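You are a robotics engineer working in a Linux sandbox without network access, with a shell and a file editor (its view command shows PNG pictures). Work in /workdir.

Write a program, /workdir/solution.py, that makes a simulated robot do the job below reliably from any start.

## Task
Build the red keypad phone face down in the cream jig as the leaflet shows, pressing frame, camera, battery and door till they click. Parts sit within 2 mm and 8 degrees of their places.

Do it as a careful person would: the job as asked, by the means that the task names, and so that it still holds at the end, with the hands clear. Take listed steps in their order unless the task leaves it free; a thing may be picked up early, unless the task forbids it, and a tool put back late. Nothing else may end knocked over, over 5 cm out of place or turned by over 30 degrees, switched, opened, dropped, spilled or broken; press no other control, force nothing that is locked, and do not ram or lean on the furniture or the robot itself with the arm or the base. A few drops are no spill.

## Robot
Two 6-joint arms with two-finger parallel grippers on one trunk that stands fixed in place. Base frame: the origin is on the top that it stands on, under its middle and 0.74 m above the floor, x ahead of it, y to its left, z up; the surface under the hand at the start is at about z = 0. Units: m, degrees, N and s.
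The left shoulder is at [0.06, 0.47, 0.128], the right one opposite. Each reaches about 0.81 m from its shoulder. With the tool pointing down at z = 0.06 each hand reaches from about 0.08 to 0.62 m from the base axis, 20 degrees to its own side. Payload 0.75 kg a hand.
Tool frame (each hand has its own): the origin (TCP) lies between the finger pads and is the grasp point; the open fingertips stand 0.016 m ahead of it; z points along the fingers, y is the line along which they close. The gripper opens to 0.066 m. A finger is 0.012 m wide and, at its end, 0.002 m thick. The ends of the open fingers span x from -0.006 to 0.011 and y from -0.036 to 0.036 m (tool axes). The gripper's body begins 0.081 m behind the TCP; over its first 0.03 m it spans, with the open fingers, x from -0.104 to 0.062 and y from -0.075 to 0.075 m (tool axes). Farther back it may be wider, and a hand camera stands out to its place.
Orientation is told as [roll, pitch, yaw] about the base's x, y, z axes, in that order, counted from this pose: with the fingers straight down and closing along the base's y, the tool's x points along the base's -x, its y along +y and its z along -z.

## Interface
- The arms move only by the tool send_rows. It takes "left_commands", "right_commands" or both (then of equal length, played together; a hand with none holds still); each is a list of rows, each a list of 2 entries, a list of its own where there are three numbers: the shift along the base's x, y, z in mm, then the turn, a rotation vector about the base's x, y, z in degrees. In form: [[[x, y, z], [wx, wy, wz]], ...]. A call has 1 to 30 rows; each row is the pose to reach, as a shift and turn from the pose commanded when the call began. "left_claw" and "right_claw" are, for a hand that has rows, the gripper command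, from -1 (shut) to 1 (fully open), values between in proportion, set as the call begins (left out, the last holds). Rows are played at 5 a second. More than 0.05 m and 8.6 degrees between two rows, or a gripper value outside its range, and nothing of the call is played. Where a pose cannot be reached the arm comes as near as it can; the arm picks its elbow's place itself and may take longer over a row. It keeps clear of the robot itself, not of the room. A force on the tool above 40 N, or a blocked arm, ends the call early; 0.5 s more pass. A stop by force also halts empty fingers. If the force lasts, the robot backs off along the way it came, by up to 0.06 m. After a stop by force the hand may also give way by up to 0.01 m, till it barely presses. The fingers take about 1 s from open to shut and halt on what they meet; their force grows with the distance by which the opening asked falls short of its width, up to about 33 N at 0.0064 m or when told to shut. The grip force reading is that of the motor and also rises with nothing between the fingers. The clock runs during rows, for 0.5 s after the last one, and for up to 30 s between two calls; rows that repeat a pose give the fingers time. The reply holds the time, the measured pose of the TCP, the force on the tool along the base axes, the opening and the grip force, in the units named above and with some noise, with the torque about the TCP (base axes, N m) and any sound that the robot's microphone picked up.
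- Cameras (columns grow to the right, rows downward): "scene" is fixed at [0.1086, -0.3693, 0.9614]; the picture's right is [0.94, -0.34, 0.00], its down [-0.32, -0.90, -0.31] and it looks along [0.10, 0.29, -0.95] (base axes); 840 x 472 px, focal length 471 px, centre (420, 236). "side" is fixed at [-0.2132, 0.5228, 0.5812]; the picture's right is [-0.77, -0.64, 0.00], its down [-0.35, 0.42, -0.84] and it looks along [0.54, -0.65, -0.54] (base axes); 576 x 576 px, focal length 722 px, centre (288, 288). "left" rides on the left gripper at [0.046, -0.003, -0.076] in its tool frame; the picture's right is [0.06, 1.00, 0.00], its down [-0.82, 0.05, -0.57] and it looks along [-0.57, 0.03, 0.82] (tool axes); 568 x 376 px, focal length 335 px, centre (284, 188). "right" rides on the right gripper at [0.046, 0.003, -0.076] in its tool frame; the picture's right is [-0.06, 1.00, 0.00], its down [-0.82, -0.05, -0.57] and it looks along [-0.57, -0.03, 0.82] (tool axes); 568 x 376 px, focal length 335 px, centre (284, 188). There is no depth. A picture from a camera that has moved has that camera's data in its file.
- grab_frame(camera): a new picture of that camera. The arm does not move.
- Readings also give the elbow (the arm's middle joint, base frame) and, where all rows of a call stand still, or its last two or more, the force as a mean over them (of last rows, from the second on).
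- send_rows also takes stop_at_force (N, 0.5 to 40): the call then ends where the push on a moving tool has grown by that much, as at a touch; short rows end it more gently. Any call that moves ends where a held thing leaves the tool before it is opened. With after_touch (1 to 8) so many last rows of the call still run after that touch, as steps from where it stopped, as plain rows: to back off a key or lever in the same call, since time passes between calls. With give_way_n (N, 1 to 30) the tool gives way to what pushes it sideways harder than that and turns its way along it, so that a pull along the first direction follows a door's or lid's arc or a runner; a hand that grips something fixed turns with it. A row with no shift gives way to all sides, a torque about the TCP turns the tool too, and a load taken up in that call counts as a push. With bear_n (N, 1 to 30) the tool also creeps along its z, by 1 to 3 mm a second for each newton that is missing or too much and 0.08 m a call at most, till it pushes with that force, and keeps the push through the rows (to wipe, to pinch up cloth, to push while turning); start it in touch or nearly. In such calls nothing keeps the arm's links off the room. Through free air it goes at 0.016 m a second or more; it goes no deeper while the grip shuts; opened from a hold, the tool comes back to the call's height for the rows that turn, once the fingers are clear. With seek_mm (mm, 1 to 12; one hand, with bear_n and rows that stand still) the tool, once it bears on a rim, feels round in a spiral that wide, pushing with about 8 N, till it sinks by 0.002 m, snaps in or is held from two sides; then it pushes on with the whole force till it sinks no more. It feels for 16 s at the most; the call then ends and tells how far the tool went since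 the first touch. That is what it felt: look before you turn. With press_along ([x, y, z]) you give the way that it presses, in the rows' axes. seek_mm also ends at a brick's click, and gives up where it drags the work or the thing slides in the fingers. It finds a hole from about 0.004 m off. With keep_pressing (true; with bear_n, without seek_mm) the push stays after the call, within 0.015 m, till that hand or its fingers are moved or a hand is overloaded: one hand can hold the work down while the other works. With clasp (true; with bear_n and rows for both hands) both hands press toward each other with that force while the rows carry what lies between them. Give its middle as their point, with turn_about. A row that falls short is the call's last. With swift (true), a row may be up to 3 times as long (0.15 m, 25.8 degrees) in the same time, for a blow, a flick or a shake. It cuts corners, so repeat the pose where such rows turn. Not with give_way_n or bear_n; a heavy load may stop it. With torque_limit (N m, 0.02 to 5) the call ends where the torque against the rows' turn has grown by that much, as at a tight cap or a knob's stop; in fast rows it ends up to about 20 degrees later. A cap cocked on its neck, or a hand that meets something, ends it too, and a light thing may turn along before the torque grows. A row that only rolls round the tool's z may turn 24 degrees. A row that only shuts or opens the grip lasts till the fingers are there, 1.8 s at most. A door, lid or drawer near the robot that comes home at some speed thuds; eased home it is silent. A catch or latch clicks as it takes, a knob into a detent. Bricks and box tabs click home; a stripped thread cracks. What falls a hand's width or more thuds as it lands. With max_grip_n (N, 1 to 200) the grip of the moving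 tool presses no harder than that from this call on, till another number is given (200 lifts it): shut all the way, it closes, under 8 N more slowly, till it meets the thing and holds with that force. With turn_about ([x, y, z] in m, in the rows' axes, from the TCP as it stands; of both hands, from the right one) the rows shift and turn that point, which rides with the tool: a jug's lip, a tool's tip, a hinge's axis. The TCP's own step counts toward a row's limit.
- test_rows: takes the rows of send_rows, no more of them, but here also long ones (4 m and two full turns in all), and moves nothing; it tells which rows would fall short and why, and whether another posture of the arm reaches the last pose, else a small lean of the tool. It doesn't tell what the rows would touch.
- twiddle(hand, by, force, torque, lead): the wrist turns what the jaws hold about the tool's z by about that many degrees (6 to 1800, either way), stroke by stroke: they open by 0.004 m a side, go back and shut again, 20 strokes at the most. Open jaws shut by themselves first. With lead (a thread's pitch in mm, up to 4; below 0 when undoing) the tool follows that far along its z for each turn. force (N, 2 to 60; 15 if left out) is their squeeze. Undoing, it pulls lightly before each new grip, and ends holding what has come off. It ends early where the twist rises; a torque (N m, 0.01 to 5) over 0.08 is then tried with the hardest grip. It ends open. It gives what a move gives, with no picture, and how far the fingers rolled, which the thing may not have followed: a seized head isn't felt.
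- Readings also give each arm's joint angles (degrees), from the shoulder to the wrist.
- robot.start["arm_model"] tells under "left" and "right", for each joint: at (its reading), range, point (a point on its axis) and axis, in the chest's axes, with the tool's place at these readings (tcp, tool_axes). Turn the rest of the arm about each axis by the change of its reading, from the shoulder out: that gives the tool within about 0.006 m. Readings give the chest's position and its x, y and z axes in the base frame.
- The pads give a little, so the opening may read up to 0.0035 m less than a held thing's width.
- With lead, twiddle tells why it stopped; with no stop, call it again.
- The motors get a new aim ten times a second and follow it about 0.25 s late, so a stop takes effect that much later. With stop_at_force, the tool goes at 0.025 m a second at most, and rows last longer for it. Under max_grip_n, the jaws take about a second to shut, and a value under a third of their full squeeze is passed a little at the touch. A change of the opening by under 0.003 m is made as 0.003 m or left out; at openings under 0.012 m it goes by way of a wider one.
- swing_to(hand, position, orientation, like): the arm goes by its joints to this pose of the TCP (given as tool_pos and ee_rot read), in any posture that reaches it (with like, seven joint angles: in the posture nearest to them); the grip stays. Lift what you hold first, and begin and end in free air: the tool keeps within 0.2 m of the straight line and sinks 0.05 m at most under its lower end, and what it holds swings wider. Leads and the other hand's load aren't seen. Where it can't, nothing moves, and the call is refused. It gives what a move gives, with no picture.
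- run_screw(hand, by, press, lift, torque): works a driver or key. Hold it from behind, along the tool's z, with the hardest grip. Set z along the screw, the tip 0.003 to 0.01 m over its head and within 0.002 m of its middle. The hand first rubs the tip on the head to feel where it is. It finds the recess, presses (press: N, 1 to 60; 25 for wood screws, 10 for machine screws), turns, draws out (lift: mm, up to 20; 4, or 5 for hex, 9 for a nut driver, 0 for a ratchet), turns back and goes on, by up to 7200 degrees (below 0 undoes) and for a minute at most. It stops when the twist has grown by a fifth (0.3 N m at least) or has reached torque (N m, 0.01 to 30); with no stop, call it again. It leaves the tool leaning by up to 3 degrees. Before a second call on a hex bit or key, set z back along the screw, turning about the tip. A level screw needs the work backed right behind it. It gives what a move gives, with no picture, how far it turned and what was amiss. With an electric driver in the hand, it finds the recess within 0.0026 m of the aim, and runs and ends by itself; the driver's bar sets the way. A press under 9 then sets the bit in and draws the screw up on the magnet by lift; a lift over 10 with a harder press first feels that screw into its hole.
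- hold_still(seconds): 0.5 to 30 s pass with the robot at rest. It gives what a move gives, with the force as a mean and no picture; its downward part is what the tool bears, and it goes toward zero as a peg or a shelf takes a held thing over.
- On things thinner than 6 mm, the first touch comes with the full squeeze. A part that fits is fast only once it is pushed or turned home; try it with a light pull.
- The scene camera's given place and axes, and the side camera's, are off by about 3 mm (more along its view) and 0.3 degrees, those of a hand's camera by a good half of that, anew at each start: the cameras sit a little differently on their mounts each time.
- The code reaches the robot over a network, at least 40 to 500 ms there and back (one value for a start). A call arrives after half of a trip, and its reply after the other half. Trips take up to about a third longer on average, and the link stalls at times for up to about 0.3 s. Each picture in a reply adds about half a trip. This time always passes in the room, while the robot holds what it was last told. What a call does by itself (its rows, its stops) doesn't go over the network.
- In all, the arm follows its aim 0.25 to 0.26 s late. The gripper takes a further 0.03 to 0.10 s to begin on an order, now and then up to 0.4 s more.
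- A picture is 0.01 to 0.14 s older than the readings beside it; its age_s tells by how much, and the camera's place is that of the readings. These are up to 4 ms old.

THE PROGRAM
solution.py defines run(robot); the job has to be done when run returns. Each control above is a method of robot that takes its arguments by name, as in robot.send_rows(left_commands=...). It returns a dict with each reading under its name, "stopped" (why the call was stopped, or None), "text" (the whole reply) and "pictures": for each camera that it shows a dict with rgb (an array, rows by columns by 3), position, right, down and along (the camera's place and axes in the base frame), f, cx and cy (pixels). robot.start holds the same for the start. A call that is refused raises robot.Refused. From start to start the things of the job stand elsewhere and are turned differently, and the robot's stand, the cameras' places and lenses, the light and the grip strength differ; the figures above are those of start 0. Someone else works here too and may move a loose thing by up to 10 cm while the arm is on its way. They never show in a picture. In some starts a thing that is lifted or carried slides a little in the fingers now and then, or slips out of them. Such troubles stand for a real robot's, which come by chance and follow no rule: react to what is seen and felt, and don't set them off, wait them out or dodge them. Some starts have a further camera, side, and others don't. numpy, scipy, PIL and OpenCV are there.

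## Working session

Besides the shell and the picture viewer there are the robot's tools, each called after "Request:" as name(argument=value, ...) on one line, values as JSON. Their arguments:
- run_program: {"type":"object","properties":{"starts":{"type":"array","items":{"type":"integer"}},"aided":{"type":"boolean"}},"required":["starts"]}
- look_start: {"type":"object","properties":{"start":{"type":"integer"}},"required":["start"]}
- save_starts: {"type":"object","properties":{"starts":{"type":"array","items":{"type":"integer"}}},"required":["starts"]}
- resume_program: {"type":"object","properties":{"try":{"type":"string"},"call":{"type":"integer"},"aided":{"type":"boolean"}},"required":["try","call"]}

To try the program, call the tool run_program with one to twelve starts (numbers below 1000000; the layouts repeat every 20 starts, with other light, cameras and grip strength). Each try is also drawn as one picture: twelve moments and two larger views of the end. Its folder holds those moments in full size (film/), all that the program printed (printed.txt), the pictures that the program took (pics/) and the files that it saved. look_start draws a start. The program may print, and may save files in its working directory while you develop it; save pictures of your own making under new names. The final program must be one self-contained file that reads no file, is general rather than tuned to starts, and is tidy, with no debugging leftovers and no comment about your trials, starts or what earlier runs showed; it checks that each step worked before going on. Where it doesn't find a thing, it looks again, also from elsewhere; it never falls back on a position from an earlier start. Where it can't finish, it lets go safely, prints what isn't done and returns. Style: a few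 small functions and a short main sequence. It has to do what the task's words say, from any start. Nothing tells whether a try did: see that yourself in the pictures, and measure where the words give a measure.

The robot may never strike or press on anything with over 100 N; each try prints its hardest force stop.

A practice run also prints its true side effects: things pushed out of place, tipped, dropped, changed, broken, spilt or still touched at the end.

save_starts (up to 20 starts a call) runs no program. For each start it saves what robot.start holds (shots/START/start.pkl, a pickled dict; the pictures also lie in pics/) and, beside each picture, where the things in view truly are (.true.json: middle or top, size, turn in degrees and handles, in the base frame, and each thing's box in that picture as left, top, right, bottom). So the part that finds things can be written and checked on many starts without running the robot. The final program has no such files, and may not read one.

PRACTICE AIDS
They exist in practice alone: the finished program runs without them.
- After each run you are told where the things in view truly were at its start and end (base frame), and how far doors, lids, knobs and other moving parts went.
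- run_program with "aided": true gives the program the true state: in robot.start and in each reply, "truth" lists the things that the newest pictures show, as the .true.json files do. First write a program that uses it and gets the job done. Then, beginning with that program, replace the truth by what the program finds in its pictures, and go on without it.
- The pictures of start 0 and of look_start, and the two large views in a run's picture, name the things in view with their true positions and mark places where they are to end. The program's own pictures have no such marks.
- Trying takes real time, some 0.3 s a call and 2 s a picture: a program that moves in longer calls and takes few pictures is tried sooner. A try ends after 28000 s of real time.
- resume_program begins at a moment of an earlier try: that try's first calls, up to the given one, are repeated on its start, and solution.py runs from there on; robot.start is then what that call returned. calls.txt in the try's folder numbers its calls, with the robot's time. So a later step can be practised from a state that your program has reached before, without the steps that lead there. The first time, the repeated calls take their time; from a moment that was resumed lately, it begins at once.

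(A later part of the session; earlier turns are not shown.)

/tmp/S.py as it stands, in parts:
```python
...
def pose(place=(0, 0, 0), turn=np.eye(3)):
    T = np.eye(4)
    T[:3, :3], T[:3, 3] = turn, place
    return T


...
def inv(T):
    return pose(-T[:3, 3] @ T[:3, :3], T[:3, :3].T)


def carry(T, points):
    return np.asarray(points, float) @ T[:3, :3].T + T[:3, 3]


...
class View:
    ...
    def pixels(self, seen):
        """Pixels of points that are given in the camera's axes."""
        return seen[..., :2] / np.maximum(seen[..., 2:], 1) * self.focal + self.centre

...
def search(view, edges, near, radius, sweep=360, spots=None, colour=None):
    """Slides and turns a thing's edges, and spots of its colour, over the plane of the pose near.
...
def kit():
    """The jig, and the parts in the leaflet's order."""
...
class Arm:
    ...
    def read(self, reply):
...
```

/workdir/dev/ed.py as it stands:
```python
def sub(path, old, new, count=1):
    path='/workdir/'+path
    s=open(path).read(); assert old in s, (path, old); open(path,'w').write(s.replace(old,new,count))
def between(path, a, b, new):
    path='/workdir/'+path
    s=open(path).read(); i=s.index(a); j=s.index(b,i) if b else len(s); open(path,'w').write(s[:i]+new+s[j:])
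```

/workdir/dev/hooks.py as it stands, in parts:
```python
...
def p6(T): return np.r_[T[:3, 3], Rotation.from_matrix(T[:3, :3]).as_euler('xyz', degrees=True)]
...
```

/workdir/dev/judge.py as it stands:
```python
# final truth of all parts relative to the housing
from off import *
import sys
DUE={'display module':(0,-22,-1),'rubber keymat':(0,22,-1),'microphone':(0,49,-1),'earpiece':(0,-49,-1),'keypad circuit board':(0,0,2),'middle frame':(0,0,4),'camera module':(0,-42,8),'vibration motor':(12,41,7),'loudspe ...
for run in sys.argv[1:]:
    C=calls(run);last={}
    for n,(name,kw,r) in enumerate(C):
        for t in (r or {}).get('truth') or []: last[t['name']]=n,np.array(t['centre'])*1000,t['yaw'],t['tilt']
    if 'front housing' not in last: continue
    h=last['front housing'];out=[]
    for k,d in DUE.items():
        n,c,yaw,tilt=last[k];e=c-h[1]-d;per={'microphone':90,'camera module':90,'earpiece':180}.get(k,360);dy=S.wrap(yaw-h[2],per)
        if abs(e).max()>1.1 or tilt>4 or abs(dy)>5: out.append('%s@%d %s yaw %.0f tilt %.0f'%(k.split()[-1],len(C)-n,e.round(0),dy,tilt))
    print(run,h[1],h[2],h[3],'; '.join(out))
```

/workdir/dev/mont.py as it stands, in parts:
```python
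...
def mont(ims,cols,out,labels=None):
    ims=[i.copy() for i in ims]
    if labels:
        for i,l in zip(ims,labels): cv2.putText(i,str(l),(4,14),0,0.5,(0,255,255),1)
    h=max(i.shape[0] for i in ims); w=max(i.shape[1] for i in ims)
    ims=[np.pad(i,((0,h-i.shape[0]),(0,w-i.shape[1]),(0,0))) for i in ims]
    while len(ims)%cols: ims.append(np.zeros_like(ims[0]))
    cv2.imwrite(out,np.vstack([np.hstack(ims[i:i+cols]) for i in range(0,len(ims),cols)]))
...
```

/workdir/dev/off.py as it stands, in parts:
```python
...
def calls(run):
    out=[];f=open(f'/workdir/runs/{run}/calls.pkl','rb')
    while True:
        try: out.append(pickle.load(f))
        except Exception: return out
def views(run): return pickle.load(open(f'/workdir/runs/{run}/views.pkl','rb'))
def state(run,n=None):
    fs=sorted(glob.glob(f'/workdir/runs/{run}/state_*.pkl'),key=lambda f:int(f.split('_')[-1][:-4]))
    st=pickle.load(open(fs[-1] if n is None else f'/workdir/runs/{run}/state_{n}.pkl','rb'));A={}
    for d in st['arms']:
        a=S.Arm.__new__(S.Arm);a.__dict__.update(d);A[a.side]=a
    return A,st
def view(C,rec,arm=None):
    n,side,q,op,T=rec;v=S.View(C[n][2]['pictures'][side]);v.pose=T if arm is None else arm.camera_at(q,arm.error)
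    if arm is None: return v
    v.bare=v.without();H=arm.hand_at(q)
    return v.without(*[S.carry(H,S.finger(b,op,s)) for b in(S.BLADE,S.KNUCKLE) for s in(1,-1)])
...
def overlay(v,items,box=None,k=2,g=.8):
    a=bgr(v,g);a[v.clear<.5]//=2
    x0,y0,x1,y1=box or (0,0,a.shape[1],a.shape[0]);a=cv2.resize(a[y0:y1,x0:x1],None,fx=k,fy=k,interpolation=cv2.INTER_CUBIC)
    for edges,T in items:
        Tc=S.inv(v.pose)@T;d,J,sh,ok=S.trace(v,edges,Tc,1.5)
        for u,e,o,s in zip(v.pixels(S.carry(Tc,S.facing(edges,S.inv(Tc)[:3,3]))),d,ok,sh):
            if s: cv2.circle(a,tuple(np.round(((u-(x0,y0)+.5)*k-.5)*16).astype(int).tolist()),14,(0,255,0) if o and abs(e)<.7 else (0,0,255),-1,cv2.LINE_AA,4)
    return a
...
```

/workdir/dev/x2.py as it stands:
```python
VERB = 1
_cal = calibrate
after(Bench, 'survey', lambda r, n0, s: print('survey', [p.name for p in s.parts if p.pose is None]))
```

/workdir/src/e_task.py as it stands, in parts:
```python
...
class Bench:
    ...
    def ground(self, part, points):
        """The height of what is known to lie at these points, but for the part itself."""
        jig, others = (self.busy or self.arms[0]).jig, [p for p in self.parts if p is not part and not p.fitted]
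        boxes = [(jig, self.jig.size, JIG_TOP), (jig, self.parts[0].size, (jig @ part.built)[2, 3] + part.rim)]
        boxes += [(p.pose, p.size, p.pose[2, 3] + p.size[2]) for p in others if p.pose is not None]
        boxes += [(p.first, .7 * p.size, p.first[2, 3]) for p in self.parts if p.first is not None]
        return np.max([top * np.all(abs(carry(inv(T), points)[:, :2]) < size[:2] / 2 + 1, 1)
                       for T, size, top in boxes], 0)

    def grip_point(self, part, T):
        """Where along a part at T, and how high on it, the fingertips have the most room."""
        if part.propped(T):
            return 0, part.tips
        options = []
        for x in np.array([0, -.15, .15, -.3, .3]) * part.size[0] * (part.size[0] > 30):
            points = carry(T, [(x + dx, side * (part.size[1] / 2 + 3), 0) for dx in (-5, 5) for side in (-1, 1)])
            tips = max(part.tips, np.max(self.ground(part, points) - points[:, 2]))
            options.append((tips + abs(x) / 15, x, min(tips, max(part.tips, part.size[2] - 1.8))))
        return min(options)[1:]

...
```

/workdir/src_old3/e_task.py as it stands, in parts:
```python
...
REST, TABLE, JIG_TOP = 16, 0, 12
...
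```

```bash
cd /workdir/dev; python - <<'E'
from ed import *
sub('src/e_task.py','''        boxes = [(jig, self.jig.size, JIG_TOP), (jig, self.parts[0].size, (jig @ part.built)[2, 3] + part.rim)]
''','''        phone = self.parts[0].size + 8 * bool(part.click)
        boxes = [(jig, self.jig.size, JIG_TOP), (jig, phone, (jig @ part.built)[2, 3] + part.rim)]
''')
sub('src/e_task.py','min(tips, max(part.tips, part.size[2] - 1.8))','min(tips, 4, max(part.tips, part.size[2] - 1.8))')
E
python mk.py x2.py; cat lg.sh lg2.sh lg3.sh
```

```text
1275 lines
#!/bin/bash
# lg.sh RUN [from-pattern] [lines]
grep -v "rec #" /workdir/runs/$1/printed.txt | cut -c1-${W:-200} | sed 's/ *$//' | grep -A${3:-40} -m1 "${2:-survey}"
#!/bin/bash
# lg2.sh RUN from nlines : short log
grep -v -E "rec #|   aim|settle True|^cal|heard" /workdir/runs/$1/printed.txt | sed 's/  */ /g; s/ *$//; s/\[ /[/g; s/\. / /g' | cut -c1-${W:-150} | grep -A${3:-60} -m1 "${2:-.}"
#!/bin/bash
# lg3.sh RUN from n : very short log of a drop test
W=${W:-125} ./lg2.sh $1 "${2:-.}" 2000 | grep -v -E "^ tri|^ inspect|^ press|^ settle|^ picked|on purpose" | sed 's/Setback with the [a-zA-Z ]*:/  SB/; s/\.[0-9]*\([] ]\)/\1/g' | awk '/examine failed/{n++; next} {if(n)printf "(%d looks failed) ",n; n=0; print}' | grep -v "^ drag" | sed "s/ located #[0-9]* [a-zA-Z ]* \(left\|right\) / L/; s/ f 0 / /" | head -${3:-70}
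```

Request:
run_program(starts=[40,41,42,43,44,45,46,53], aided=true)

```text
start 40: the program ran to its end; ended at 844 s after 508 calls; force stops 0; side effects: none; picture: runs/045_start40/film.png
truly, at the start (base frame, m): front housing middle [0.211, 0.177, 0.02], turned -85.0 degrees; rubber keymat middle [0.286, 0.221, 0.018], turned -85.0 degrees; display module middle [0.292, 0.145, 0.018], turned -85.0 degrees; keypad circuit board middle [0.368, 0.191, 0.017], turned -85.0 degrees; loudspeaker middle [0.272, -0.111, 0.018], turned -71.0 degrees; sim card middle [0.306, -0.211, 0.016], turned -71.0 degrees; middle frame middle [0.235, -0.363, 0.005], turned 177.0 degrees; keypad battery middle [0.362, -0.133, 0.019], turned -71.0 degrees; battery door middle [0.39, 0.03, 0.004], turned 2.0 degrees; housing parts rest middle [0.291, 0.184, 0.008], turned -85.0 degrees; small parts rest middle [0.296, -0.156, 0.008], turned -71.0 degrees; keypad phone leaflet middle [0.609, -0.037, 0.133], turned -88.0 degrees; port cover middle [0.395, 0.365, 0.02], turned -90.0 degrees; button cap middle [0.34, 0.365, 0.015], turned -90.0 degrees; charge indicator middle [0.235, 0.365, 0.014], turned -90.0 degrees; circuit parts rest middle [0.318, 0.425, 0.008], turned -90.0 degrees
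truly, at the end (base frame, m): front housing middle [0.26, 0.01, 0.016], turned -90.0 degrees; rubber keymat middle [0.259, 0.032, 0.015], turned -90.0 degrees; display module middle [0.26, -0.012, 0.015], turned -90.0 degrees; keypad circuit board middle [0.26, 0.01, 0.018], turned -90.0 degrees; loudspeaker middle [0.25, 0.051, 0.024], turned -102.0 degrees; sim card middle [0.26, 0.01, 0.022], turned -89.0 degrees; middle frame middle [0.26, 0.01, 0.02], turned -90.0 degrees; keypad battery middle [0.26, 0.01, 0.025], turned -90.0 degrees; battery door middle [0.26, 0.01, 0.025], turned -90.0 degrees; charge indicator middle [0.235, 0.365, 0.014], turned -90.0 degrees; torch module middle [0.29, 0.365, 0.014], turned -90.0 degrees; spring plate middle [0.24, 0.46, 0.018], turned -90.0 degrees; copper contact plate middle [0.318, 0.46, 0.021], turned -90.0 degrees; button cap middle [0.34, 0.365, 0.015], turned -90.0 degrees; circuit parts rest middle [0.318, 0.425, 0.008], turned -90.0 degrees; port cover middle [0.395, 0.365, 0.02], turned -90.0 degrees

start 41: the program ran to its end; ended at 864 s after 539 calls; force stops 0; side effects: none; picture: runs/045_start41/film.png
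truly, at the start (base frame, m): front housing middle [0.251, 0.195, 0.02], turned -91.0 degrees; rubber keymat middle [0.329, 0.231, 0.018], turned -91.0 degrees; display module middle [0.328, 0.155, 0.018], turned -91.0 degrees; earpiece middle [0.192, -0.112, 0.018], turned -113.0 degrees; keypad circuit board middle [0.409, 0.193, 0.017], turned -91.0 degrees; loudspeaker middle [0.26, -0.141, 0.018], turned -113.0 degrees; vibration motor middle [0.239, -0.192, 0.018], turned -113.0 degrees; sim card middle [0.219, -0.238, 0.016], turned -113.0 degrees; middle frame middle [0.109, 0.086, 0.005], turned 160.0 degrees; camera module middle [0.153, -0.205, 0.019], turned -113.0 degrees; keypad battery middle [0.312, -0.218, 0.019], turned -113.0 degrees; battery door middle [0.383, 0.028, 0.004], turned -61.0 degrees; housing parts rest middle [0.331, 0.194, 0.008], turned -91.0 degrees; small parts rest middle [0.248, -0.19, 0.008], turned -113.0 degrees; keypad phone leaflet middle [0.583, 0.047, 0.133], turned -87.0 degrees; button cap middle [0.34, 0.365, 0.015], turned -90.0 degrees
truly, at the end (base frame, m): front housing middle [0.26, 0.01, 0.016], turned -90.0 degrees; rubber keymat middle [0.26, 0.033, 0.015], turned -90.0 degrees; display module middle [0.259, -0.012, 0.015], turned -90.0 degrees; earpiece middle [0.259, -0.039, 0.015], turned -90.0 degrees; keypad circuit board middle [0.26, 0.011, 0.018], turned -90.0 degrees; loudspeaker middle [0.251, 0.051, 0.024], turned -89.0 degrees; vibration motor middle [0.272, 0.051, 0.023], turned -89.0 degrees; sim card middle [0.26, 0.01, 0.022], turned -91.0 degrees; middle frame middle [0.26, 0.01, 0.02], turned -90.0 degrees; camera module middle [0.26, -0.032, 0.024], turned -92.0 degrees; keypad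 battery middle [0.26, 0.01, 0.025], turned -90.0 degrees; battery door middle [0.26, 0.01, 0.025], turned -90.0 degrees; charge indicator middle [0.235, 0.365, 0.014], turned -90.0 degrees; torch module middle [0.29, 0.365, 0.014], turned -90.0 degrees; spring plate middle [0.24, 0.46, 0.018], turned -90.0 degrees; copper contact plate middle [0.318, 0.46, 0.021], turned -90.0 degrees

start 42: the program ran to its end; ended at 1227 s after 611 calls; force stops 0; side effects: none; picture: runs/045_start42/film.png
truly, at the start (base frame, m): front housing middle [0.307, 0.204, 0.02], turned -90.0 degrees; rubber keymat middle [0.385, 0.242, 0.018], turned -90.0 degrees; display module middle [0.386, 0.166, 0.018], turned -90.0 degrees; keypad circuit board middle [0.465, 0.206, 0.017], turned -90.0 degrees; loudspeaker middle [0.207, -0.187, 0.018], turned -65.0 degrees; sim card middle [0.251, -0.282, 0.016], turned -65.0 degrees; middle frame middle [0.182, -0.022, 0.005], turned 76.0 degrees; keypad battery middle [0.298, -0.199, 0.019], turned -65.0 degrees; battery door middle [0.367, 0.013, 0.004], turned 82.0 degrees; housing parts rest middle [0.387, 0.205, 0.008], turned -90.0 degrees; small parts rest middle [0.235, -0.229, 0.008], turned -65.0 degrees; keypad phone leaflet middle [0.614, 0.046, 0.133], turned -90.0 degrees; torch module middle [0.29, 0.365, 0.014], turned -90.0 degrees; port cover middle [0.395, 0.365, 0.02], turned -90.0 degrees; charge indicator middle [0.235, 0.365, 0.014], turned -90.0 degrees; circuit parts rest middle [0.318, 0.425, 0.008], turned -90.0 degrees
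truly, at the end (base frame, m): front housing middle [0.26, 0.01, 0.016], turned -90.0 degrees; rubber keymat middle [0.259, 0.032, 0.015], turned -90.0 degrees; display module middle [0.259, -0.012, 0.015], turned -90.0 degrees; keypad circuit board middle [0.26, 0.01, 0.018], turned -90.0 degrees; loudspeaker middle [0.25, 0.051, 0.024], turned -91.0 degrees; middle frame middle [0.26, 0.01, 0.02], turned -90.0 degrees; keypad battery middle [0.26, 0.01, 0.025], turned -90.0 degrees; battery door middle [0.26, 0.01, 0.025], turned -90.0 degrees; charge indicator middle [0.235, 0.365, 0.014], turned -90.0 degrees; torch module middle [0.29, 0.365, 0.014], turned -90.0 degrees; spring plate middle [0.24, 0.46, 0.018], turned -90.0 degrees; copper contact plate middle [0.318, 0.46, 0.021], turned -90.0 degrees; circuit parts rest middle [0.318, 0.425, 0.008], turned -90.0 degrees; port cover middle [0.395, 0.365, 0.02], turned -90.0 degrees; charging board middle [0.396, 0.46, 0.021], turned -90.0 degrees; small parts rest middle [0.235, -0.227, 0.008], turned -65.0 degrees

start 43: the program ran to its end; ended at 696 s after 432 calls; force stops 0; side effects: none; picture: runs/045_start43/film.png
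truly, at the start (base frame, m): front housing middle [0.122, 0.035, 0.02], turned -68.0 degrees; rubber keymat middle [0.18, 0.098, 0.018], turned -68.0 degrees; display module middle [0.209, 0.028, 0.018], turned -68.0 degrees; keypad circuit board middle [0.269, 0.094, 0.017], turned -68.0 degrees; loudspeaker middle [0.233, -0.276, 0.018], turned -97.0 degrees; sim card middle [0.221, -0.38, 0.016], turned -97.0 degrees; middle frame middle [0.103, -0.123, 0.005], turned 133.0 degrees; keypad battery middle [0.305, -0.334, 0.019], turned -97.0 degrees; battery door middle [0.436, -0.049, 0.004], turned -118.0 degrees; top cap middle [0.455, 0.51, 0.013], turned -90.0 degrees; bottom cap middle [0.365, 0.51, 0.005], turned -90.0 degrees; charging board middle [0.396, 0.36, 0.021], turned -90.0 degrees; copper contact plate middle [0.318, 0.36, 0.021], turned -90.0 degrees; power bank leaflet middle [0.619, 0.51, 0.133], turned -90.0 degrees; circuit parts rest middle [0.318, 0.325, 0.008], turned -90.0 degrees; spring plate middle [0.24, 0.36, 0.018], turned -90.0 degrees
truly, at the end (base frame, m): front housing middle [0.26, -0.09, 0.016], turned -90.0 degrees; rubber keymat middle [0.259, -0.069, 0.015], turned -90.0 degrees; display module middle [0.259, -0.113, 0.015], turned -90.0 degrees; keypad circuit board middle [0.259, -0.091, 0.018], turned -90.0 degrees; loudspeaker middle [0.233, -0.276, 0.018], turned -96.0 degrees; vibration motor middle [0.226, -0.33, 0.018], turned -96.0 degrees; sim card middle [0.221, -0.38, 0.016], turned -96.0 degrees; middle frame middle [0.26, -0.09, 0.02], turned -90.0 degrees; keypad battery middle [0.305, -0.334, 0.019], turned -97.0 degrees; battery door middle [0.436, -0.049, 0.004], turned -118.0 degrees; spring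 plate middle [0.24, 0.36, 0.018], turned -90.0 degrees; copper contact plate middle [0.318, 0.36, 0.021], turned -90.0 degrees; small parts rest middle [0.235, -0.326, 0.008], turned -97.0 degrees; circuit parts rest middle [0.318, 0.325, 0.008], turned -90.0 degrees; charge indicator middle [0.235, 0.265, 0.014], turned -90.0 degrees; torch module middle [0.29, 0.265, 0.014], turned -90.0 degrees

start 44: the program ran to its end; ended at 1028 s after 610 calls; force stops 0; side effects: none; picture: runs/045_start44/film.png
truly, at the start (base frame, m): front housing middle [0.119, 0.138, 0.02], turned -97.0 degrees; rubber keymat middle [0.201, 0.165, 0.018], turned -97.0 degrees; display module middle [0.192, 0.09, 0.018], turned -97.0 degrees; earpiece middle [0.147, -0.182, 0.018], turned -99.0 degrees; keypad circuit board middle [0.276, 0.119, 0.017], turned -97.0 degrees; loudspeaker middle [0.22, -0.195, 0.018], turned -99.0 degrees; vibration motor middle [0.211, -0.249, 0.018], turned -99.0 degrees; sim card middle [0.203, -0.298, 0.016], turned -99.0 degrees; middle frame middle [0.368, -0.074, 0.005], turned 152.0 degrees; camera module middle [0.131, -0.281, 0.019], turned -99.0 degrees; keypad battery middle [0.289, -0.257, 0.019], turned -99.0 degrees; battery door middle [0.174, -0.037, 0.004], turned -96.0 degrees; housing parts rest middle [0.198, 0.128, 0.008], turned -97.0 degrees; button cap middle [0.34, 0.265, 0.015], turned -90.0 degrees; port cover middle [0.395, 0.265, 0.02], turned -90.0 degrees; torch module middle [0.29, 0.265, 0.014], turned -90.0 degrees
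truly, at the end (base frame, m): front housing middle [0.26, -0.09, 0.016], turned -90.0 degrees; rubber keymat middle [0.259, -0.069, 0.015], turned -90.0 degrees; display module middle [0.259, -0.112, 0.015], turned -90.0 degrees; earpiece middle [0.259, -0.139, 0.015], turned -90.0 degrees; keypad circuit board middle [0.26, -0.09, 0.018], turned -90.0 degrees; loudspeaker middle [0.25, -0.05, 0.024], turned -91.0 degrees; vibration motor middle [0.271, -0.05, 0.023], turned -90.0 degrees; sim card middle [0.26, -0.091, 0.022], turned -90.0 degrees; middle frame middle [0.26, -0.09, 0.02], turned -90.0 degrees; camera module middle [0.26, -0.132, 0.024], turned -91.0 degrees; keypad battery middle [0.26, -0.09, 0.025], turned -90.0 degrees; battery door middle [0.26, -0.09, 0.025], turned -90.0 degrees; spring plate middle [0.24, 0.36, 0.018], turned -90.0 degrees; copper contact plate middle [0.318, 0.36, 0.021], turned -90.0 degrees; circuit parts rest middle [0.318, 0.325, 0.008], turned -90.0 degrees; charge indicator middle [0.235, 0.265, 0.014], turned -90.0 degrees

start 45: the program ran to its end; ended at 804 s after 510 calls; force stops 0; side effects: none; picture: runs/045_start45/film.png
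truly, at the start (base frame, m): front housing middle [0.232, 0.215, 0.02], turned -89.0 degrees; rubber keymat middle [0.31, 0.253, 0.018], turned -89.0 degrees; display module middle [0.311, 0.177, 0.018], turned -89.0 degrees; earpiece middle [0.25, -0.12, 0.018], turned -107.0 degrees; microphone middle [0.236, -0.168, 0.018], turned -107.0 degrees; keypad circuit board middle [0.39, 0.217, 0.017], turned -89.0 degrees; loudspeaker middle [0.321, -0.142, 0.018], turned -107.0 degrees; vibration motor middle [0.305, -0.195, 0.018], turned -107.0 degrees; sim card middle [0.29, -0.243, 0.016], turned -107.0 degrees; middle frame middle [0.353, 0.044, 0.005], turned -89.0 degrees; camera module middle [0.221, -0.216, 0.019], turned -107.0 degrees; keypad battery middle [0.381, -0.213, 0.019], turned -107.0 degrees; battery door middle [0.441, 0.045, 0.004], turned -107.0 degrees; small parts rest middle [0.314, -0.192, 0.008], turned -107.0 degrees; housing parts rest middle [0.312, 0.216, 0.008], turned -89.0 degrees; button cap middle [0.34, 0.365, 0.015], turned -90.0 degrees
truly, at the end (base frame, m): front housing middle [0.26, 0.01, 0.016], turned -90.0 degrees; rubber keymat middle [0.26, 0.032, 0.015], turned -90.0 degrees; display module middle [0.259, -0.013, 0.015], turned -90.0 degrees; earpiece middle [0.259, -0.04, 0.015], turned -90.0 degrees; microphone middle [0.26, 0.058, 0.015], turned -90.0 degrees; keypad circuit board middle [0.259, 0.01, 0.018], turned -90.0 degrees; loudspeaker middle [0.251, 0.05, 0.024], turned -90.0 degrees; vibration motor middle [0.271, 0.051, 0.023], turned -91.0 degrees; sim card middle [0.26, 0.01, 0.022], turned -90.0 degrees; middle frame middle [0.26, 0.01, 0.02], turned -90.0 degrees; camera module middle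 [0.26, -0.032, 0.024], turned -90.0 degrees; keypad battery middle [0.26, 0.01, 0.025], turned -90.0 degrees; battery door middle [0.26, 0.01, 0.025], turned -90.0 degrees; charge indicator middle [0.235, 0.365, 0.014], turned -90.0 degrees; torch module middle [0.29, 0.365, 0.014], turned -90.0 degrees; spring plate middle [0.24, 0.46, 0.018], turned -90.0 degrees

start 46: the program ran to its end; ended at 925 s after 579 calls; force stops 0; side effects: none; picture: runs/045_start46/film.png
truly, at the start (base frame, m): front housing middle [0.121, 0.141, 0.02], turned -76.0 degrees; rubber keymat middle [0.188, 0.196, 0.018], turned -76.0 degrees; display module middle [0.206, 0.122, 0.018], turned -76.0 degrees; keypad circuit board middle [0.274, 0.179, 0.017], turned -76.0 degrees; loudspeaker middle [0.238, -0.225, 0.018], turned -94.0 degrees; sim card middle [0.231, -0.33, 0.016], turned -94.0 degrees; middle frame middle [0.302, -0.076, 0.005], turned -108.0 degrees; keypad battery middle [0.313, -0.28, 0.019], turned -94.0 degrees; battery door middle [0.394, -0.005, 0.004], turned -87.0 degrees; keypad phone leaflet middle [0.567, -0.095, 0.133], turned -93.0 degrees; housing parts rest middle [0.199, 0.16, 0.008], turned -76.0 degrees; small parts rest middle [0.243, -0.275, 0.008], turned -94.0 degrees; port cover middle [0.345, 0.315, 0.02], turned -90.0 degrees; button cap middle [0.29, 0.315, 0.015], turned -90.0 degrees; charge indicator middle [0.185, 0.315, 0.014], turned -90.0 degrees; circuit parts rest middle [0.268, 0.375, 0.008], turned -90.0 degrees
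truly, at the end (base frame, m): front housing middle [0.21, -0.04, 0.016], turned -90.0 degrees; rubber keymat middle [0.21, -0.018, 0.015], turned -90.0 degrees; display module middle [0.21, -0.062, 0.015], turned -90.0 degrees; keypad circuit board middle [0.21, -0.04, 0.018], turned -90.0 degrees; loudspeaker middle [0.201, 0.0, 0.024], turned -90.0 degrees; sim card middle [0.209, -0.041, 0.022], turned -90.0 degrees; middle frame middle [0.21, -0.04, 0.02], turned -90.0 degrees; keypad battery middle [0.21, -0.04, 0.025], turned -90.0 degrees; battery door middle [0.21, -0.04, 0.025], turned -90.0 degrees; copper contact plate middle [0.268, 0.41, 0.021], turned -90.0 degrees; spring plate middle [0.19, 0.41, 0.018], turned -90.0 degrees; circuit parts rest middle [0.268, 0.375, 0.008], turned -90.0 degrees; torch module middle [0.24, 0.315, 0.014], turned -90.0 degrees; button cap middle [0.29, 0.315, 0.015], turned -90.0 degrees; charging board middle [0.346, 0.41, 0.021], turned -90.0 degrees; charge indicator middle [0.185, 0.315, 0.014], turned -90.0 degrees

start 53: the program ran to its end; ended at 945 s after 595 calls; force stops 0; side effects: none; picture: runs/045_start53/film.png
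truly, at the start (base frame, m): front housing middle [0.131, 0.231, 0.02], turned -89.0 degrees; rubber keymat middle [0.208, 0.27, 0.018], turned -89.0 degrees; display module middle [0.209, 0.194, 0.018], turned -89.0 degrees; earpiece middle [0.186, -0.144, 0.018], turned -84.0 degrees; keypad circuit board middle [0.289, 0.235, 0.017], turned -89.0 degrees; loudspeaker middle [0.259, -0.136, 0.018], turned -84.0 degrees; vibration motor middle [0.265, -0.191, 0.018], turned -84.0 degrees; sim card middle [0.27, -0.241, 0.016], turned -84.0 degrees; middle frame middle [0.339, -0.014, 0.005], turned -95.0 degrees; camera module middle [0.196, -0.243, 0.019], turned -84.0 degrees; keypad battery middle [0.342, -0.178, 0.019], turned -84.0 degrees; battery door middle [0.426, -0.01, 0.004], turned -88.0 degrees; small parts rest middle [0.272, -0.185, 0.008], turned -84.0 degrees; housing parts rest middle [0.211, 0.233, 0.008], turned -89.0 degrees; keypad phone leaflet middle [0.579, -0.048, 0.133], turned -88.0 degrees; port cover middle [0.395, 0.365, 0.02], turned -90.0 degrees
truly, at the end (base frame, m): front housing middle [0.26, 0.01, 0.016], turned -90.0 degrees; rubber keymat middle [0.26, 0.032, 0.015], turned -90.0 degrees; display module middle [0.259, -0.013, 0.015], turned -90.0 degrees; keypad circuit board middle [0.26, 0.01, 0.018], turned -90.0 degrees; loudspeaker middle [0.251, 0.05, 0.024], turned -90.0 degrees; vibration motor middle [0.272, 0.05, 0.023], turned -90.0 degrees; middle frame middle [0.26, 0.01, 0.02], turned -90.0 degrees; keypad battery middle [0.26, 0.01, 0.025], turned -90.0 degrees; battery door middle [0.26, 0.01, 0.025], turned -90.0 degrees; charge indicator middle [0.235, 0.365, 0.014], turned -90.0 degrees; torch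 module middle [0.29, 0.365, 0.014], turned -90.0 degrees; spring plate middle [0.24, 0.46, 0.018], turned -90.0 degrees; copper contact plate middle [0.318, 0.46, 0.021], turned -90.0 degrees; button cap middle [0.34, 0.365, 0.015], turned -90.0 degrees; circuit parts rest middle [0.318, 0.425, 0.008], turned -90.0 degrees; port cover middle [0.395, 0.365, 0.02], turned -90.0 degrees
```

```bash
cd /workdir/dev; python judge.py $(cd ../runs; ls -d 045*); for r in ../runs/045*; do echo $r; grep -E "Setback|Stopped|built|REFUSED|Trace|Error" $r/printed.txt | cut -c1-200; done; ./lg2.sh 045_start43 "FIT.*middle frame" 70
```

```text
045_start40 [260.  10.  16.] -90.0 0 loudspeaker@1 [-1.  0.  0.] yaw -12 tilt 0
045_start41 [260.  10.  16.] -90.0 0 
045_start42 [260.  10.  16.] -90.0 0 motor@1 [-1.  0.  0.] yaw -12 tilt 0
045_start43 [260. -90.  16.] -90.0 0 module@50 [-107. -240.  -11.] yaw -17 tilt 90; motor@48 [ -46. -281.   -5.] yaw -6 tilt 0; loudspeaker@1 [ -18. -227.   -6.] yaw -6 tilt 0; card@1 [ -39. -290.   -6.] yaw -6 tilt 0; battery@1 [  45. -244.   -6.] yaw -7 tilt 0; door@1 [176.  41. -21.] yaw -28 tilt 0
045_start44 [260. -90.  16.] -90.0 0 
045_start45 [260.  10.  16.] -90.0 0 
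045_start46 [210. -40.  16.] -90.0 0 
045_start53 [260.  10.  16.] -90.0 0 
../runs/045_start40
Setback with the front housing: stopped in row 7 (left hand): the held thing left the tool; the commanded pose is now the measured one
The phone is built.
../runs/045_start41
The phone is built.
../runs/045_start42
Setback with the SIM card: the fingers missed it
Setback with the SIM card: the fingers missed it
The phone is built.
../runs/045_start43
Setback with the camera: the fingers missed it
   REFUSED swing_to it found no way there; nothing moved
Stopped: the camera is not to be found.  Not fitted: camera, vibration motor, loudspeaker, SIM card, battery, battery door.
../runs/045_start44
Setback with the front housing: the fingers missed it
The phone is built.
../runs/045_start45
The phone is built.
../runs/045_start46
The phone is built.
../runs/045_start53
The phone is built.
FIT #323 t511 middle frame
 tri 0.93 [140.58 -369.02 16.07 0.85 -0.28 -97.15]
 located #327 camera right [140.58 -369.02 16.07 -97.15] true [148 -367 16 22 -96 0.]
 settle False 24 calls [2.03 -3.82 1.31 -0.69 0.08 0.58]
Setback with the camera: the fingers missed it
 REFUSED swing_to it found no way there; nothing moved
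 tri 0.00 [395.9 351.51 15.4 12.78 -27.88 -100.24]
 tri 0.00 [416.12 368.88 -3.26 8.92 -5.65 -94.29]
 tri 0.00 [399.69 385.58 8.48 2.95 -24.17 -90.62]
Stopped: the camera is not to be found Not fitted: camera, vibration motor, loudspeaker, SIM card, battery, battery door.
```

```bash
cd /workdir/dev; W=170 ./lg.sh 045_start40 "FIT.*vibration motor" 12; grep -A6 "FIT.*vibration motor" ../runs/045_start40/printed.txt | cut -c1-150;  grep -A12 "FIT.*camera" ../runs/045_start42/printed.txt | cut -c1-170; W=150 ./lg2.sh 045_start42 "FIT.*loudspeaker" 30;  W=150 ./lg2.sh 045_start44 "survey" 10; cat > v2.py <<'E'
from u1 import *
run,a,b_=sys.argv[1],int(sys.argv[2]),int(sys.argv[3]);side=sys.argv[4];name=sys.argv[5]
C=calls(run);A,st=state(run);arm=A[side]
for n in range(a,b_):
    nm,kw,r=C[n]
    if r is None or nm=='grab_frame': print(n,nm);continue
    arm.read(r);T={t['name']:t for t in r['truth']};t=T.get(name)
    print(n,nm[:4],len(kw.get(side+'_commands',[])),p6(arm.hand).round(1),'q',arm.q.round(1),'op %.0f'%arm.opening,'F',r[side+'_wrist_force'],t and (np.array(t['centre'])*1000).round(),t and t['tilt'],r['stopped'] or '')
E
python v2.py 045_start43 324 358 right "camera module"
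```

```text
FIT #374 t629 vibration motor
   tri 1.00 [ 271.17 -106.63   16.44    0.74    0.53  -70.85]
 located #378 loudspeaker right [ 271.17 -106.63   16.44  -70.85] true [ 272. -111.   16.   21.  -71.    0.]
   settle True 3 calls [ 0.4   0.12 -0.08 -0.2  -0.08 -0.09]
 picked #383 width 17.3 force 7.2 hold [  0.12  -0.    -0.15   0.    -5.89 180.  ]
   aim #385 0.83 hold [ -0.35  -0.03  -0.    -0.03  -5.85 180.  ] on seat [ 1.38 -2.49  9.66 -0.16 -0.33  0.34] base [ 0.34 -0.33  0.21] true [ 248.   49.   31.   36. -10
   settle True 1 calls [-0.11  0.97  0.1  -0.13  0.25  0.09]
   settle True 2 calls [ 0.07  0.2   0.3  -0.1   0.32  0.19]
   aim #389 0.83 hold [ -0.41  -0.04   0.11  -0.03  -5.82 180.  ] on seat [-0.22  0.01  3.96  0.11 -0.25  0.2 ] base [ 0.31 -0.33  0.21] true [ 251.   51.   25.   30. -10
 inspect #394 miss 0.27 0.65 0.65 [-0.27 -0.03  0.  ] true [ 251.   51.   21.   26. -102.    0.]
   settle True 4 calls [ 0.29 -0.58 -0.79 -0.01 -0.13  0.05]
 press #403 height -0.21 F 3
 inspect #405 miss 0.37 0.62 0.62 [ 0.37 -0.01  0.  ] true [ 251.   50.   21.   26. -102.    0.]
FIT #374 t629 vibration motor
   rec #376 loudspeaker 1.00 [ 271.52 -106.5    16.06    0.51    0.03  -70.95]
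   rec #378 loudspeaker 1.00 [ 271.15 -106.62   16.4     0.5     0.52  -70.95]
   tri 1.00 [ 271.17 -106.63   16.44    0.74    0.53  -70.85]
 located #378 loudspeaker right [ 271.17 -106.63   16.44  -70.85] true [ 272. -111.   16.   21.  -71.    0.]
   settle True 3 calls [ 0.4   0.12 -0.08 -0.2  -0.08 -0.09]
 picked #383 width 17.3 force 7.2 hold [  0.12  -0.    -0.15   0.    -5.89 180.  ]
FIT #343 t694 camera
   rec #345 vibration motor 0.58 [ 226.35 -241.13   21.76    1.95   -6.77  -64.37]
   rec #347 vibration motor 0.61 [ 228.87 -240.97   21.07    5.88    2.47  -63.22]
   tri 0.58 [ 228.19 -239.72   18.29    4.38   -0.34  -61.18]
 located #347 vibration motor right [ 228.19 -239.72   18.29  -61.18] true [ 230. -237.   16.   19.  -65.    0.]
   settle True 4 calls [ 0.11 -0.01 -0.02 -0.04  0.02  0.2 ]
 picked #353 width 9.0 force 14.4 hold [  0.78  -0.    -0.01   0.    -5.74 180.  ]
   aim #355 0.81 hold [   0.24   -0.03   -0.04   -0.01   -5.76 -180.  ] on seat [ 2.27 -1.93  7.51 -0.23 -0.62  0.43] base [-0.1  -0.22 -0.16] true [ 270.   50.   27.   3
   settle True 5 calls [-0.38 -0.54  0.72  0.08 -0.02  0.2 ]
   settle True 8 calls [-0.07  0.19  0.59  0.15  0.02  0.23]
   aim #369 0.81 hold [   0.57   -0.02   -0.12   -0.     -5.78 -180.  ] on seat [-0.58 -0.03  3.97 -0.11 -0.05  0.22] base [-0.04 -0.27 -0.13] true [ 272.   52.   24.   2
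   settle True 3 calls [-0.13 -0.06 -0.64  0.1  -0.04  0.24]
   aim #373 0.81 hold [   0.6    -0.01   -0.17    0.     -5.79 -180.  ] on seat [ 0.08 -0.08  2.83 -0.11  0.02  0.28] base [ 0.01 -0.3  -0.17] true [ 272.   51.   23.   2
FIT #419 t839 loudspeaker
 tri 0.74 [249.47 -285.44 18.87 0.09 -1.79 -65.8 ]
 located #423 SIM card right [249.47 -285.44 18.87 -65.8 ] true [251 -282 16 17 -65 0.]
Setback with the SIM card: the fingers missed it
 tri 0.63 [249.47 -285.56 18.67 -1.85 -0.69 -64.76]
 located #435 SIM card right [249.47 -285.56 18.67 -64.76] true [251 -282 16 17 -65 0.]
Setback with the SIM card: the fingers missed it
 tri 0.44 [261.15 -280.88 10.2 -16.35 0.58 -65.28]
 tri 0.70 [260.65 -279.79 9.7 0.34 -0.52 -65.64]
 located #449 SIM card right [260.65 -279.79 9.7 -65.64] true [262 -277 8 9 -65 0.]
 drag [0 20.] 19 [-5 21.03 -0.09]
 tri 0.61 [255.12 -259.09 9.66 -2 -0.95 -66.49]
 located #480 SIM card right [255.12 -259.09 9.66 -66.49] true [257 -256 8 9 -66 0.]
 picked #487 width 14.7 force 4.2 hold [0.36 -0 0.87 0 0.28 180 ]
 inspect #503 miss 1.22 0.91 0.89 [1.22 -0.16 0.87] true [260 8 21 23 -89 3.]
 drag [0.16 1.22] 8 [-1.37 3.23 -0.94]
 press #518 height -0.34 F 3
 inspect #520 miss 1.28 1.00 1.00 [-1.28 -0.53 -0.12] true [259 11 21 22 -90 0.]
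 press #527 height -0.23 F 3
 inspect #530 miss 0.53 1.00 1.00 [0.04 -0.52 -0.06] true [259 10 21 22 -90 0.]
FIT #530 t1068 SIM card
 tri 0.97 [296.74 -200.57 17.35 0.95 -0.29 -65.21]
 located #534 battery right [296.74 -200.57 17.35 -65.21] true [298 -198 16 21 -65 0.]
 picked #539 width 33.3 force 12.2 hold [-0.59 0 0.47 0 0.09 180 ]
 inspect #557 miss 0.30 0.91 0.91 [-0.3 0.1 0.06] true [260 10 24 29 -90 0.]
 press #565 height 0.02 F 8
 inspect #567 miss 0.36 0.88 0.89 [-0.36 -0.08 0.16] true [260 10 23 28 -90 0.]
FIT #567 t1138 battery
 inspect #570 miss 0.47 0.64 0.69 [0.03 -0.47 0 ] true [271 50 21 25 -102 0.]
RECHECK #570 vibration motor
 inspect #573 miss 0.38 0.62 0.62 [0.38 -0.28 0 ] true [250 50 21 26 -91 0.]
survey []
 tri 0.86 [127.49 136.85 16.56 0.03 -0.05 -97.66]
 located #48 front housing right [127.49 136.85 16.56 -97.66] true [119 138 16 23 -97 0.]
 settle False 24 calls [-0.12 0.3 0.61 0.11 -0.04 -0.01]
Setback with the front housing: the fingers missed it
 tri 0.96 [127.62 136.02 16.64 -0.01 0.08 -97.73]
 located #80 front housing right [127.62 136.02 16.64 -97.73] true [119 137 16 23 -97 0.]
 picked #86 width 47.3 force 11.7 hold [-1.25 0 -1.9 0 -12.2 180 ]
 inspect #101 miss 0.09 0.99 0.99 [0.04 -0.05 -0.04] true [260 -90 12 19 -90 0.]
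 press #108 height -0.20 F 3
 inspect #110 miss 0.27 1.00 1.00 [-0.07 -0.21 -0.06] true [260 -90 12 19 -90 0.]
324 send 14 [ 142.8 -394.    58.8   29.    19.7   49.5] q [ 15.3 -13.1 144.6  16.3  78.8 -35.6] op 66 F [3.8, 2.8, -0.3] None None 
325 grab_frame
326 send 11 [ 144.3 -366.3   37.3   -0.6   20.9   83.5] q [ 63.2 -15.5 146.   -6.   66.9 -16.3] op 26 F [1.3, -0.1, 2.3] [ 148. -367.   19.] 0 
327 grab_frame
328 send 8 [ 145.2 -365.5   17.1   -0.7   20.8   83.5] q [ 63.1 -11.7 147.7  -6.5  61.3 -15.5] op 26 F [-2.4, -0.5, 1.1] [ 148. -367.   19.] 0 
329 send 4 [ 145.1 -366.2   16.6   -0.6   20.9   83.6] q [ 63.1 -11.7 147.8  -6.5  61.3 -15.6] op 26 F [-0.7, 0.9, -0.7] [ 148. -367.   19.] 0 
330 send 4 [ 145.  -366.1   16.6   -0.6   20.9   83.5] q [ 63.1 -11.7 147.8  -6.5  61.3 -15.6] op 26 F [-1.3, 0.3, -0.4] [ 148. -367.   19.] 0 
331 send 4 [ 144.9 -366.2   16.6   -0.6   20.9   83.5] q [ 63.1 -11.7 147.8  -6.5  61.3 -15.6] op 26 F [-0.8, 0.6, -1.7] [ 148. -367.   19.] 0 
332 send 4 [ 144.9 -366.2   16.6   -0.6   20.9   83.5] q [ 63.  -11.7 147.8  -6.4  61.3 -15.6] op 26 F [-1.9, -0.7, -0.1] [ 148. -367.   19.] 0 
333 send 4 [ 144.9 -366.2   16.6   -0.6   20.9   83.5] q [ 63.  -11.7 147.8  -6.4  61.3 -15.6] op 26 F [-0.6, -2.5, -0.2] [ 148. -367.   19.] 0 
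334 send 4 [ 144.8 -366.2   16.7   -0.5   20.9   83.5] q [ 63.  -11.7 147.8  -6.4  61.3 -15.6] op 26 F [-0.6, -0.8, 0.5] [ 148. -367.   19.] 0 
335 send 4 [ 144.8 -366.2   16.7   -0.5   20.9   83.5] q [ 63.  -11.7 147.8  -6.4  61.3 -15.6] op 26 F [-2.2, -1.6, 0.4] [ 148. -367.   19.] 0 
336 send 4 [ 145.  -366.3   16.7   -0.5   20.9   83.5] q [ 63.  -11.7 147.8  -6.4  61.3 -15.7] op 26 F [-2.6, -1.6, 0.5] [ 148. -367.   19.] 0 
337 send 4 [ 145.  -366.2   16.8   -0.5   20.9   83.5] q [ 63.  -11.7 147.8  -6.4  61.4 -15.7] op 26 F [-0.5, -1.5, -0.2] [ 148. -367.   19.] 0 
338 send 4 [ 145.  -366.2   16.8   -0.5   20.9   83.5] q [ 63.  -11.7 147.8  -6.4  61.4 -15.7] op 26 F [-0.1, -0.1, -1.0] [ 148. -367.   19.] 0 
339 send 4 [ 144.9 -366.2   16.8   -0.5   20.9   83.5] q [ 63.  -11.7 147.8  -6.4  61.4 -15.7] op 26 F [-0.4, -0.9, -0.5] [ 148. -367.   19.] 0 
340 send 4 [ 144.9 -366.3   16.8   -0.5   20.9   83.5] q [ 63.  -11.7 147.8  -6.4  61.4 -15.7] op 26 F [-1.2, 0.4, -1.1] [ 148. -367.   19.] 0 
341 send 4 [ 144.9 -366.2   16.7   -0.5   20.9   83.5] q [ 63.  -11.7 147.8  -6.4  61.3 -15.7] op 26 F [-1.2, 0.3, -0.5] [ 148. -367.   19.] 0 
342 send 4 [ 144.9 -366.3   16.7   -0.5   20.9   83.5] q [ 63.  -11.7 147.8  -6.4  61.3 -15.7] op 26 F [-0.6, 0.4, -0.5] [ 148. -367.   19.] 0 
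343 send 4 [ 144.8 -366.4   16.7   -0.5   20.9   83.5] q [ 63.  -11.7 147.9  -6.4  61.3 -15.7] op 26 F [-0.3, 1.7, -0.7] [ 148. -367.   19.] 0 
344 send 4 [ 144.7 -366.4   16.8   -0.5   20.9   83.5] q [ 63.  -11.8 147.9  -6.4  61.3 -15.7] op 26 F [0.3, 0.1, -0.9] [ 148. -367.   19.] 0 
345 send 4 [ 144.7 -366.6   16.8   -0.5   20.9   83.5] q [ 63.  -11.8 147.9  -6.4  61.4 -15.7] op 26 F [-0.6, -0.1, -1.1] [ 148. -367.   19.] 0 
346 send 4 [ 144.7 -366.6   16.8   -0.5   20.9   83.5] q [ 63.  -11.8 147.9  -6.4  61.4 -15.7] op 26 F [-1.0, -1.6, -0.9] [ 148. -367.   19.] 0 
347 send 4 [ 144.8 -366.6   16.8   -0.5   20.9   83.5] q [ 63.  -11.8 147.9  -6.4  61.4 -15.7] op 26 F [-1.3, -1.7, -1.0] [ 148. -367.   19.] 0 
348 send 4 [ 144.7 -366.6   16.9   -0.5   20.9   83.5] q [ 63.  -11.8 147.9  -6.4  61.4 -15.7] op 26 F [-1.5, 0.1, -1.1] [ 148. -367.   19.] 0 
349 send 4 [ 144.6 -367.3   17.3   -0.4   21.1   83.5] q [ 62.9 -11.8 147.9  -6.4  61.6 -15.8] op 26 F [-2.1, -1.5, -1.7] [ 148. -367.   19.] 0 
350 send 4 [ 144.7 -367.2   17.4   -0.5   21.1   83.5] q [ 62.9 -11.8 147.8  -6.4  61.7 -15.7] op 26 F [-0.7, 0.0, -0.7] [ 148. -367.   19.] 0 
351 send 4 [ 144.7 -367.2   17.4   -0.5   21.1   83.5] q [ 62.9 -11.8 147.8  -6.4  61.7 -15.7] op 26 F [0.1, 0.7, -0.2] [ 148. -367.   19.] 0 
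352 send 1 [ 145.5 -366.4   17.3   -0.7   20.9   83.6] q [ 63.1 -11.8 147.8  -6.6  61.4 -15.6] op 0 F [0.8, -1.8, 0.0] [ 153. -372.   13.] 90 
353 send 1 [ 145.  -366.5   17.3   -0.6   21.    83.5] q [ 63.  -11.8 147.8  -6.5  61.5 -15.6] op 15 F [-1.2, -1.4, -0.2] [ 153. -372.   13.] 90 
354 send 7 [ 149.4 -364.7   52.5   -1.5   21.    83.5] q [ 63.  -17.4 144.   -6.8  70.6 -16.8] op 15 F [-0.3, -0.7, -3.8] [ 153. -372.   13.] 90 
355 swin 0 [ 147.3 -363.2   54.8   -1.2   20.2   83.1] q [ 63.  -18.3 144.   -6.1  70.9 -16.8] op 15 F [1.4, 2.2, -2.2] [ 153. -372.   13.] 90 
356 send 10 [ 139.  -387.5   57.1   10.6   21.8   70.5] q [ 45.  -17.9 144.5   2.9  75.3 -24. ] op 66 F [-0.1, 0.3, 1.0] [ 153. -372.   13.] 90 
357 swing_to
```

```bash
cd /workdir/dev; python v2.py 045_start44 70 78 right "front housing"; python - <<'E'
from u1 import *
C=calls('045_start42');print(C[0][2]['arm_model']['right']['range'])
A,st=state('045_start42');V={r[0]:r for r in views('045_start42')};jig,parts=S.kit();P={p.name:p for p in parts}
L=open('/workdir/runs/045_start42/printed.txt').read()
ims=[]
for n in (345,347,421,423):
    m=re.search(r'rec #%d (.*?) [\d.]+ \[(.*?)\]'%n,L);x=np.array(m.group(2).split(),float);T=S.pose(x[:3],Rotation.from_euler('xyz',x[3:],degrees=True).as_matrix())
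    v=view(C,V[n],A[V[n][1]]);u=v.pixels(S.carry(S.inv(v.pose),x[:3])).astype(int);box=(u[0]-70,u[1]-60,u[0]+70,u[1]+60);print(m.group(0))
    ims+=[overlay(v,[],box,3,1),overlay(v,[(P[m.group(1)].edges,T)],box,3,1)]
mont(ims,4,'a.png')
mx=[]
for f in glob.glob('/workdir/runs/04[0-5]*/calls.pkl'):
    C=calls(f.split('/')[3]);mx.append((f.split('/')[3][4:],max(max(r[s+'_joint angles'][3] for s in('left','right')) for _,_,r in C if r and 'left_joint angles' in r)))
print(mx)
E
```

```text
70 send 4 [127.2 136.   16.    0.1 -11.8  82.3] q [84.4 51.5 46.5 -0.1 70.2 -1.5] op 66 F [-0.8, -3.1, -0.4] [119. 138.  20.] 0 
71 send 4 [127.3 137.3  19.4   0.1 -12.1  82.3] q [84.5 51.4 46.1 -0.1 70.4 -1.5] op 66 F [-0.7, -0.5, -0.5] [119. 138.  20.] 0 
72 send 4 [127.2 136.6  18.5   0.1 -12.   82.3] q [84.5 51.4 46.3 -0.1 70.3 -1.5] op 66 F [-0.3, -7.5, -1.9] [119. 138.  20.] 0 
73 send 1 [127.2 137.4  22.    0.2 -12.1  82.3] q [84.5 51.4 45.6 -0.1 71.  -1.5] op 0 F [-1.8, -6.8, -0.3] [119. 137.  20.] 0 
74 send 1 [127.6 138.9  22.5   0.2 -12.5  82.3] q [84.4 51.4 45.6 -0.1 70.6 -1.5] op 54 F [0.1, 2.3, -0.3] [119. 137.  20.] 0 
75 send 8 [127.6 139.2  53.9   0.1 -12.5  82.3] q [84.5 50.8 40.7 -0.1 76.1 -1.5] op 54 F [-1.2, 2.0, -4.6] [119. 137.  20.] 0 
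76 swin 0 [127.6 139.3  54.4   0.1 -12.5  82.3] q [84.5 50.7 40.7 -0.1 76.1 -1.5] op 54 F [-0.2, 2.0, -2.5] [119. 137.  20.] 0 
77 send 9 [147.4 107.8  39.7   0.3   0.2 127. ] q [ 82.3  60.   24.7   0.1  95.6 -48.4] op 66 F [-0.9, -12.0, -0.9] [119. 137.  20.] 0 
[[-175.0, 175.0], [-104.0, 70.0], [0.0, 0.0], [2.0, 178.0], [-175.0, 175.0], [-105.0, 126.0], [-175.0, 175.0]]
rec #345 vibration motor 0.58 [ 226.35 -241.13   21.76    1.95   -6.77  -64.37]
rec #347 vibration motor 0.61 [ 228.87 -240.97   21.07    5.88    2.47  -63.22]
rec #421 SIM card 0.83 [ 248.8  -285.3    18.55    0.16   -0.09  -65.11]
rec #423 SIM card 0.80 [ 249.74 -286.09   20.68   -1.32   -3.37  -65.42]
[('start53', 140.9), ('start8', 155.2), ('start45', 129.3), ('start40', 148.0), ('start44', 146.9), ('start42', 148.2), ('start12', 147.7), ('start33', 140.4), ('start41', 133.2), ('start19', 142.0), ('start39', 142.1), ('start21', 133.2), ('start31', 137.2), ('start43', 151.7), ('start15', 133.8), ('start3', 137.7), ('start17', 134.4), ('start22', 150.6), ('start14', 139.7), ('start11', 137.3), ('start3', 151.6), ('start13', 140.1), ('start3', 151.5), ('start10', 130.8), ('start8', 152.3), ('start46', 150.8)]
```

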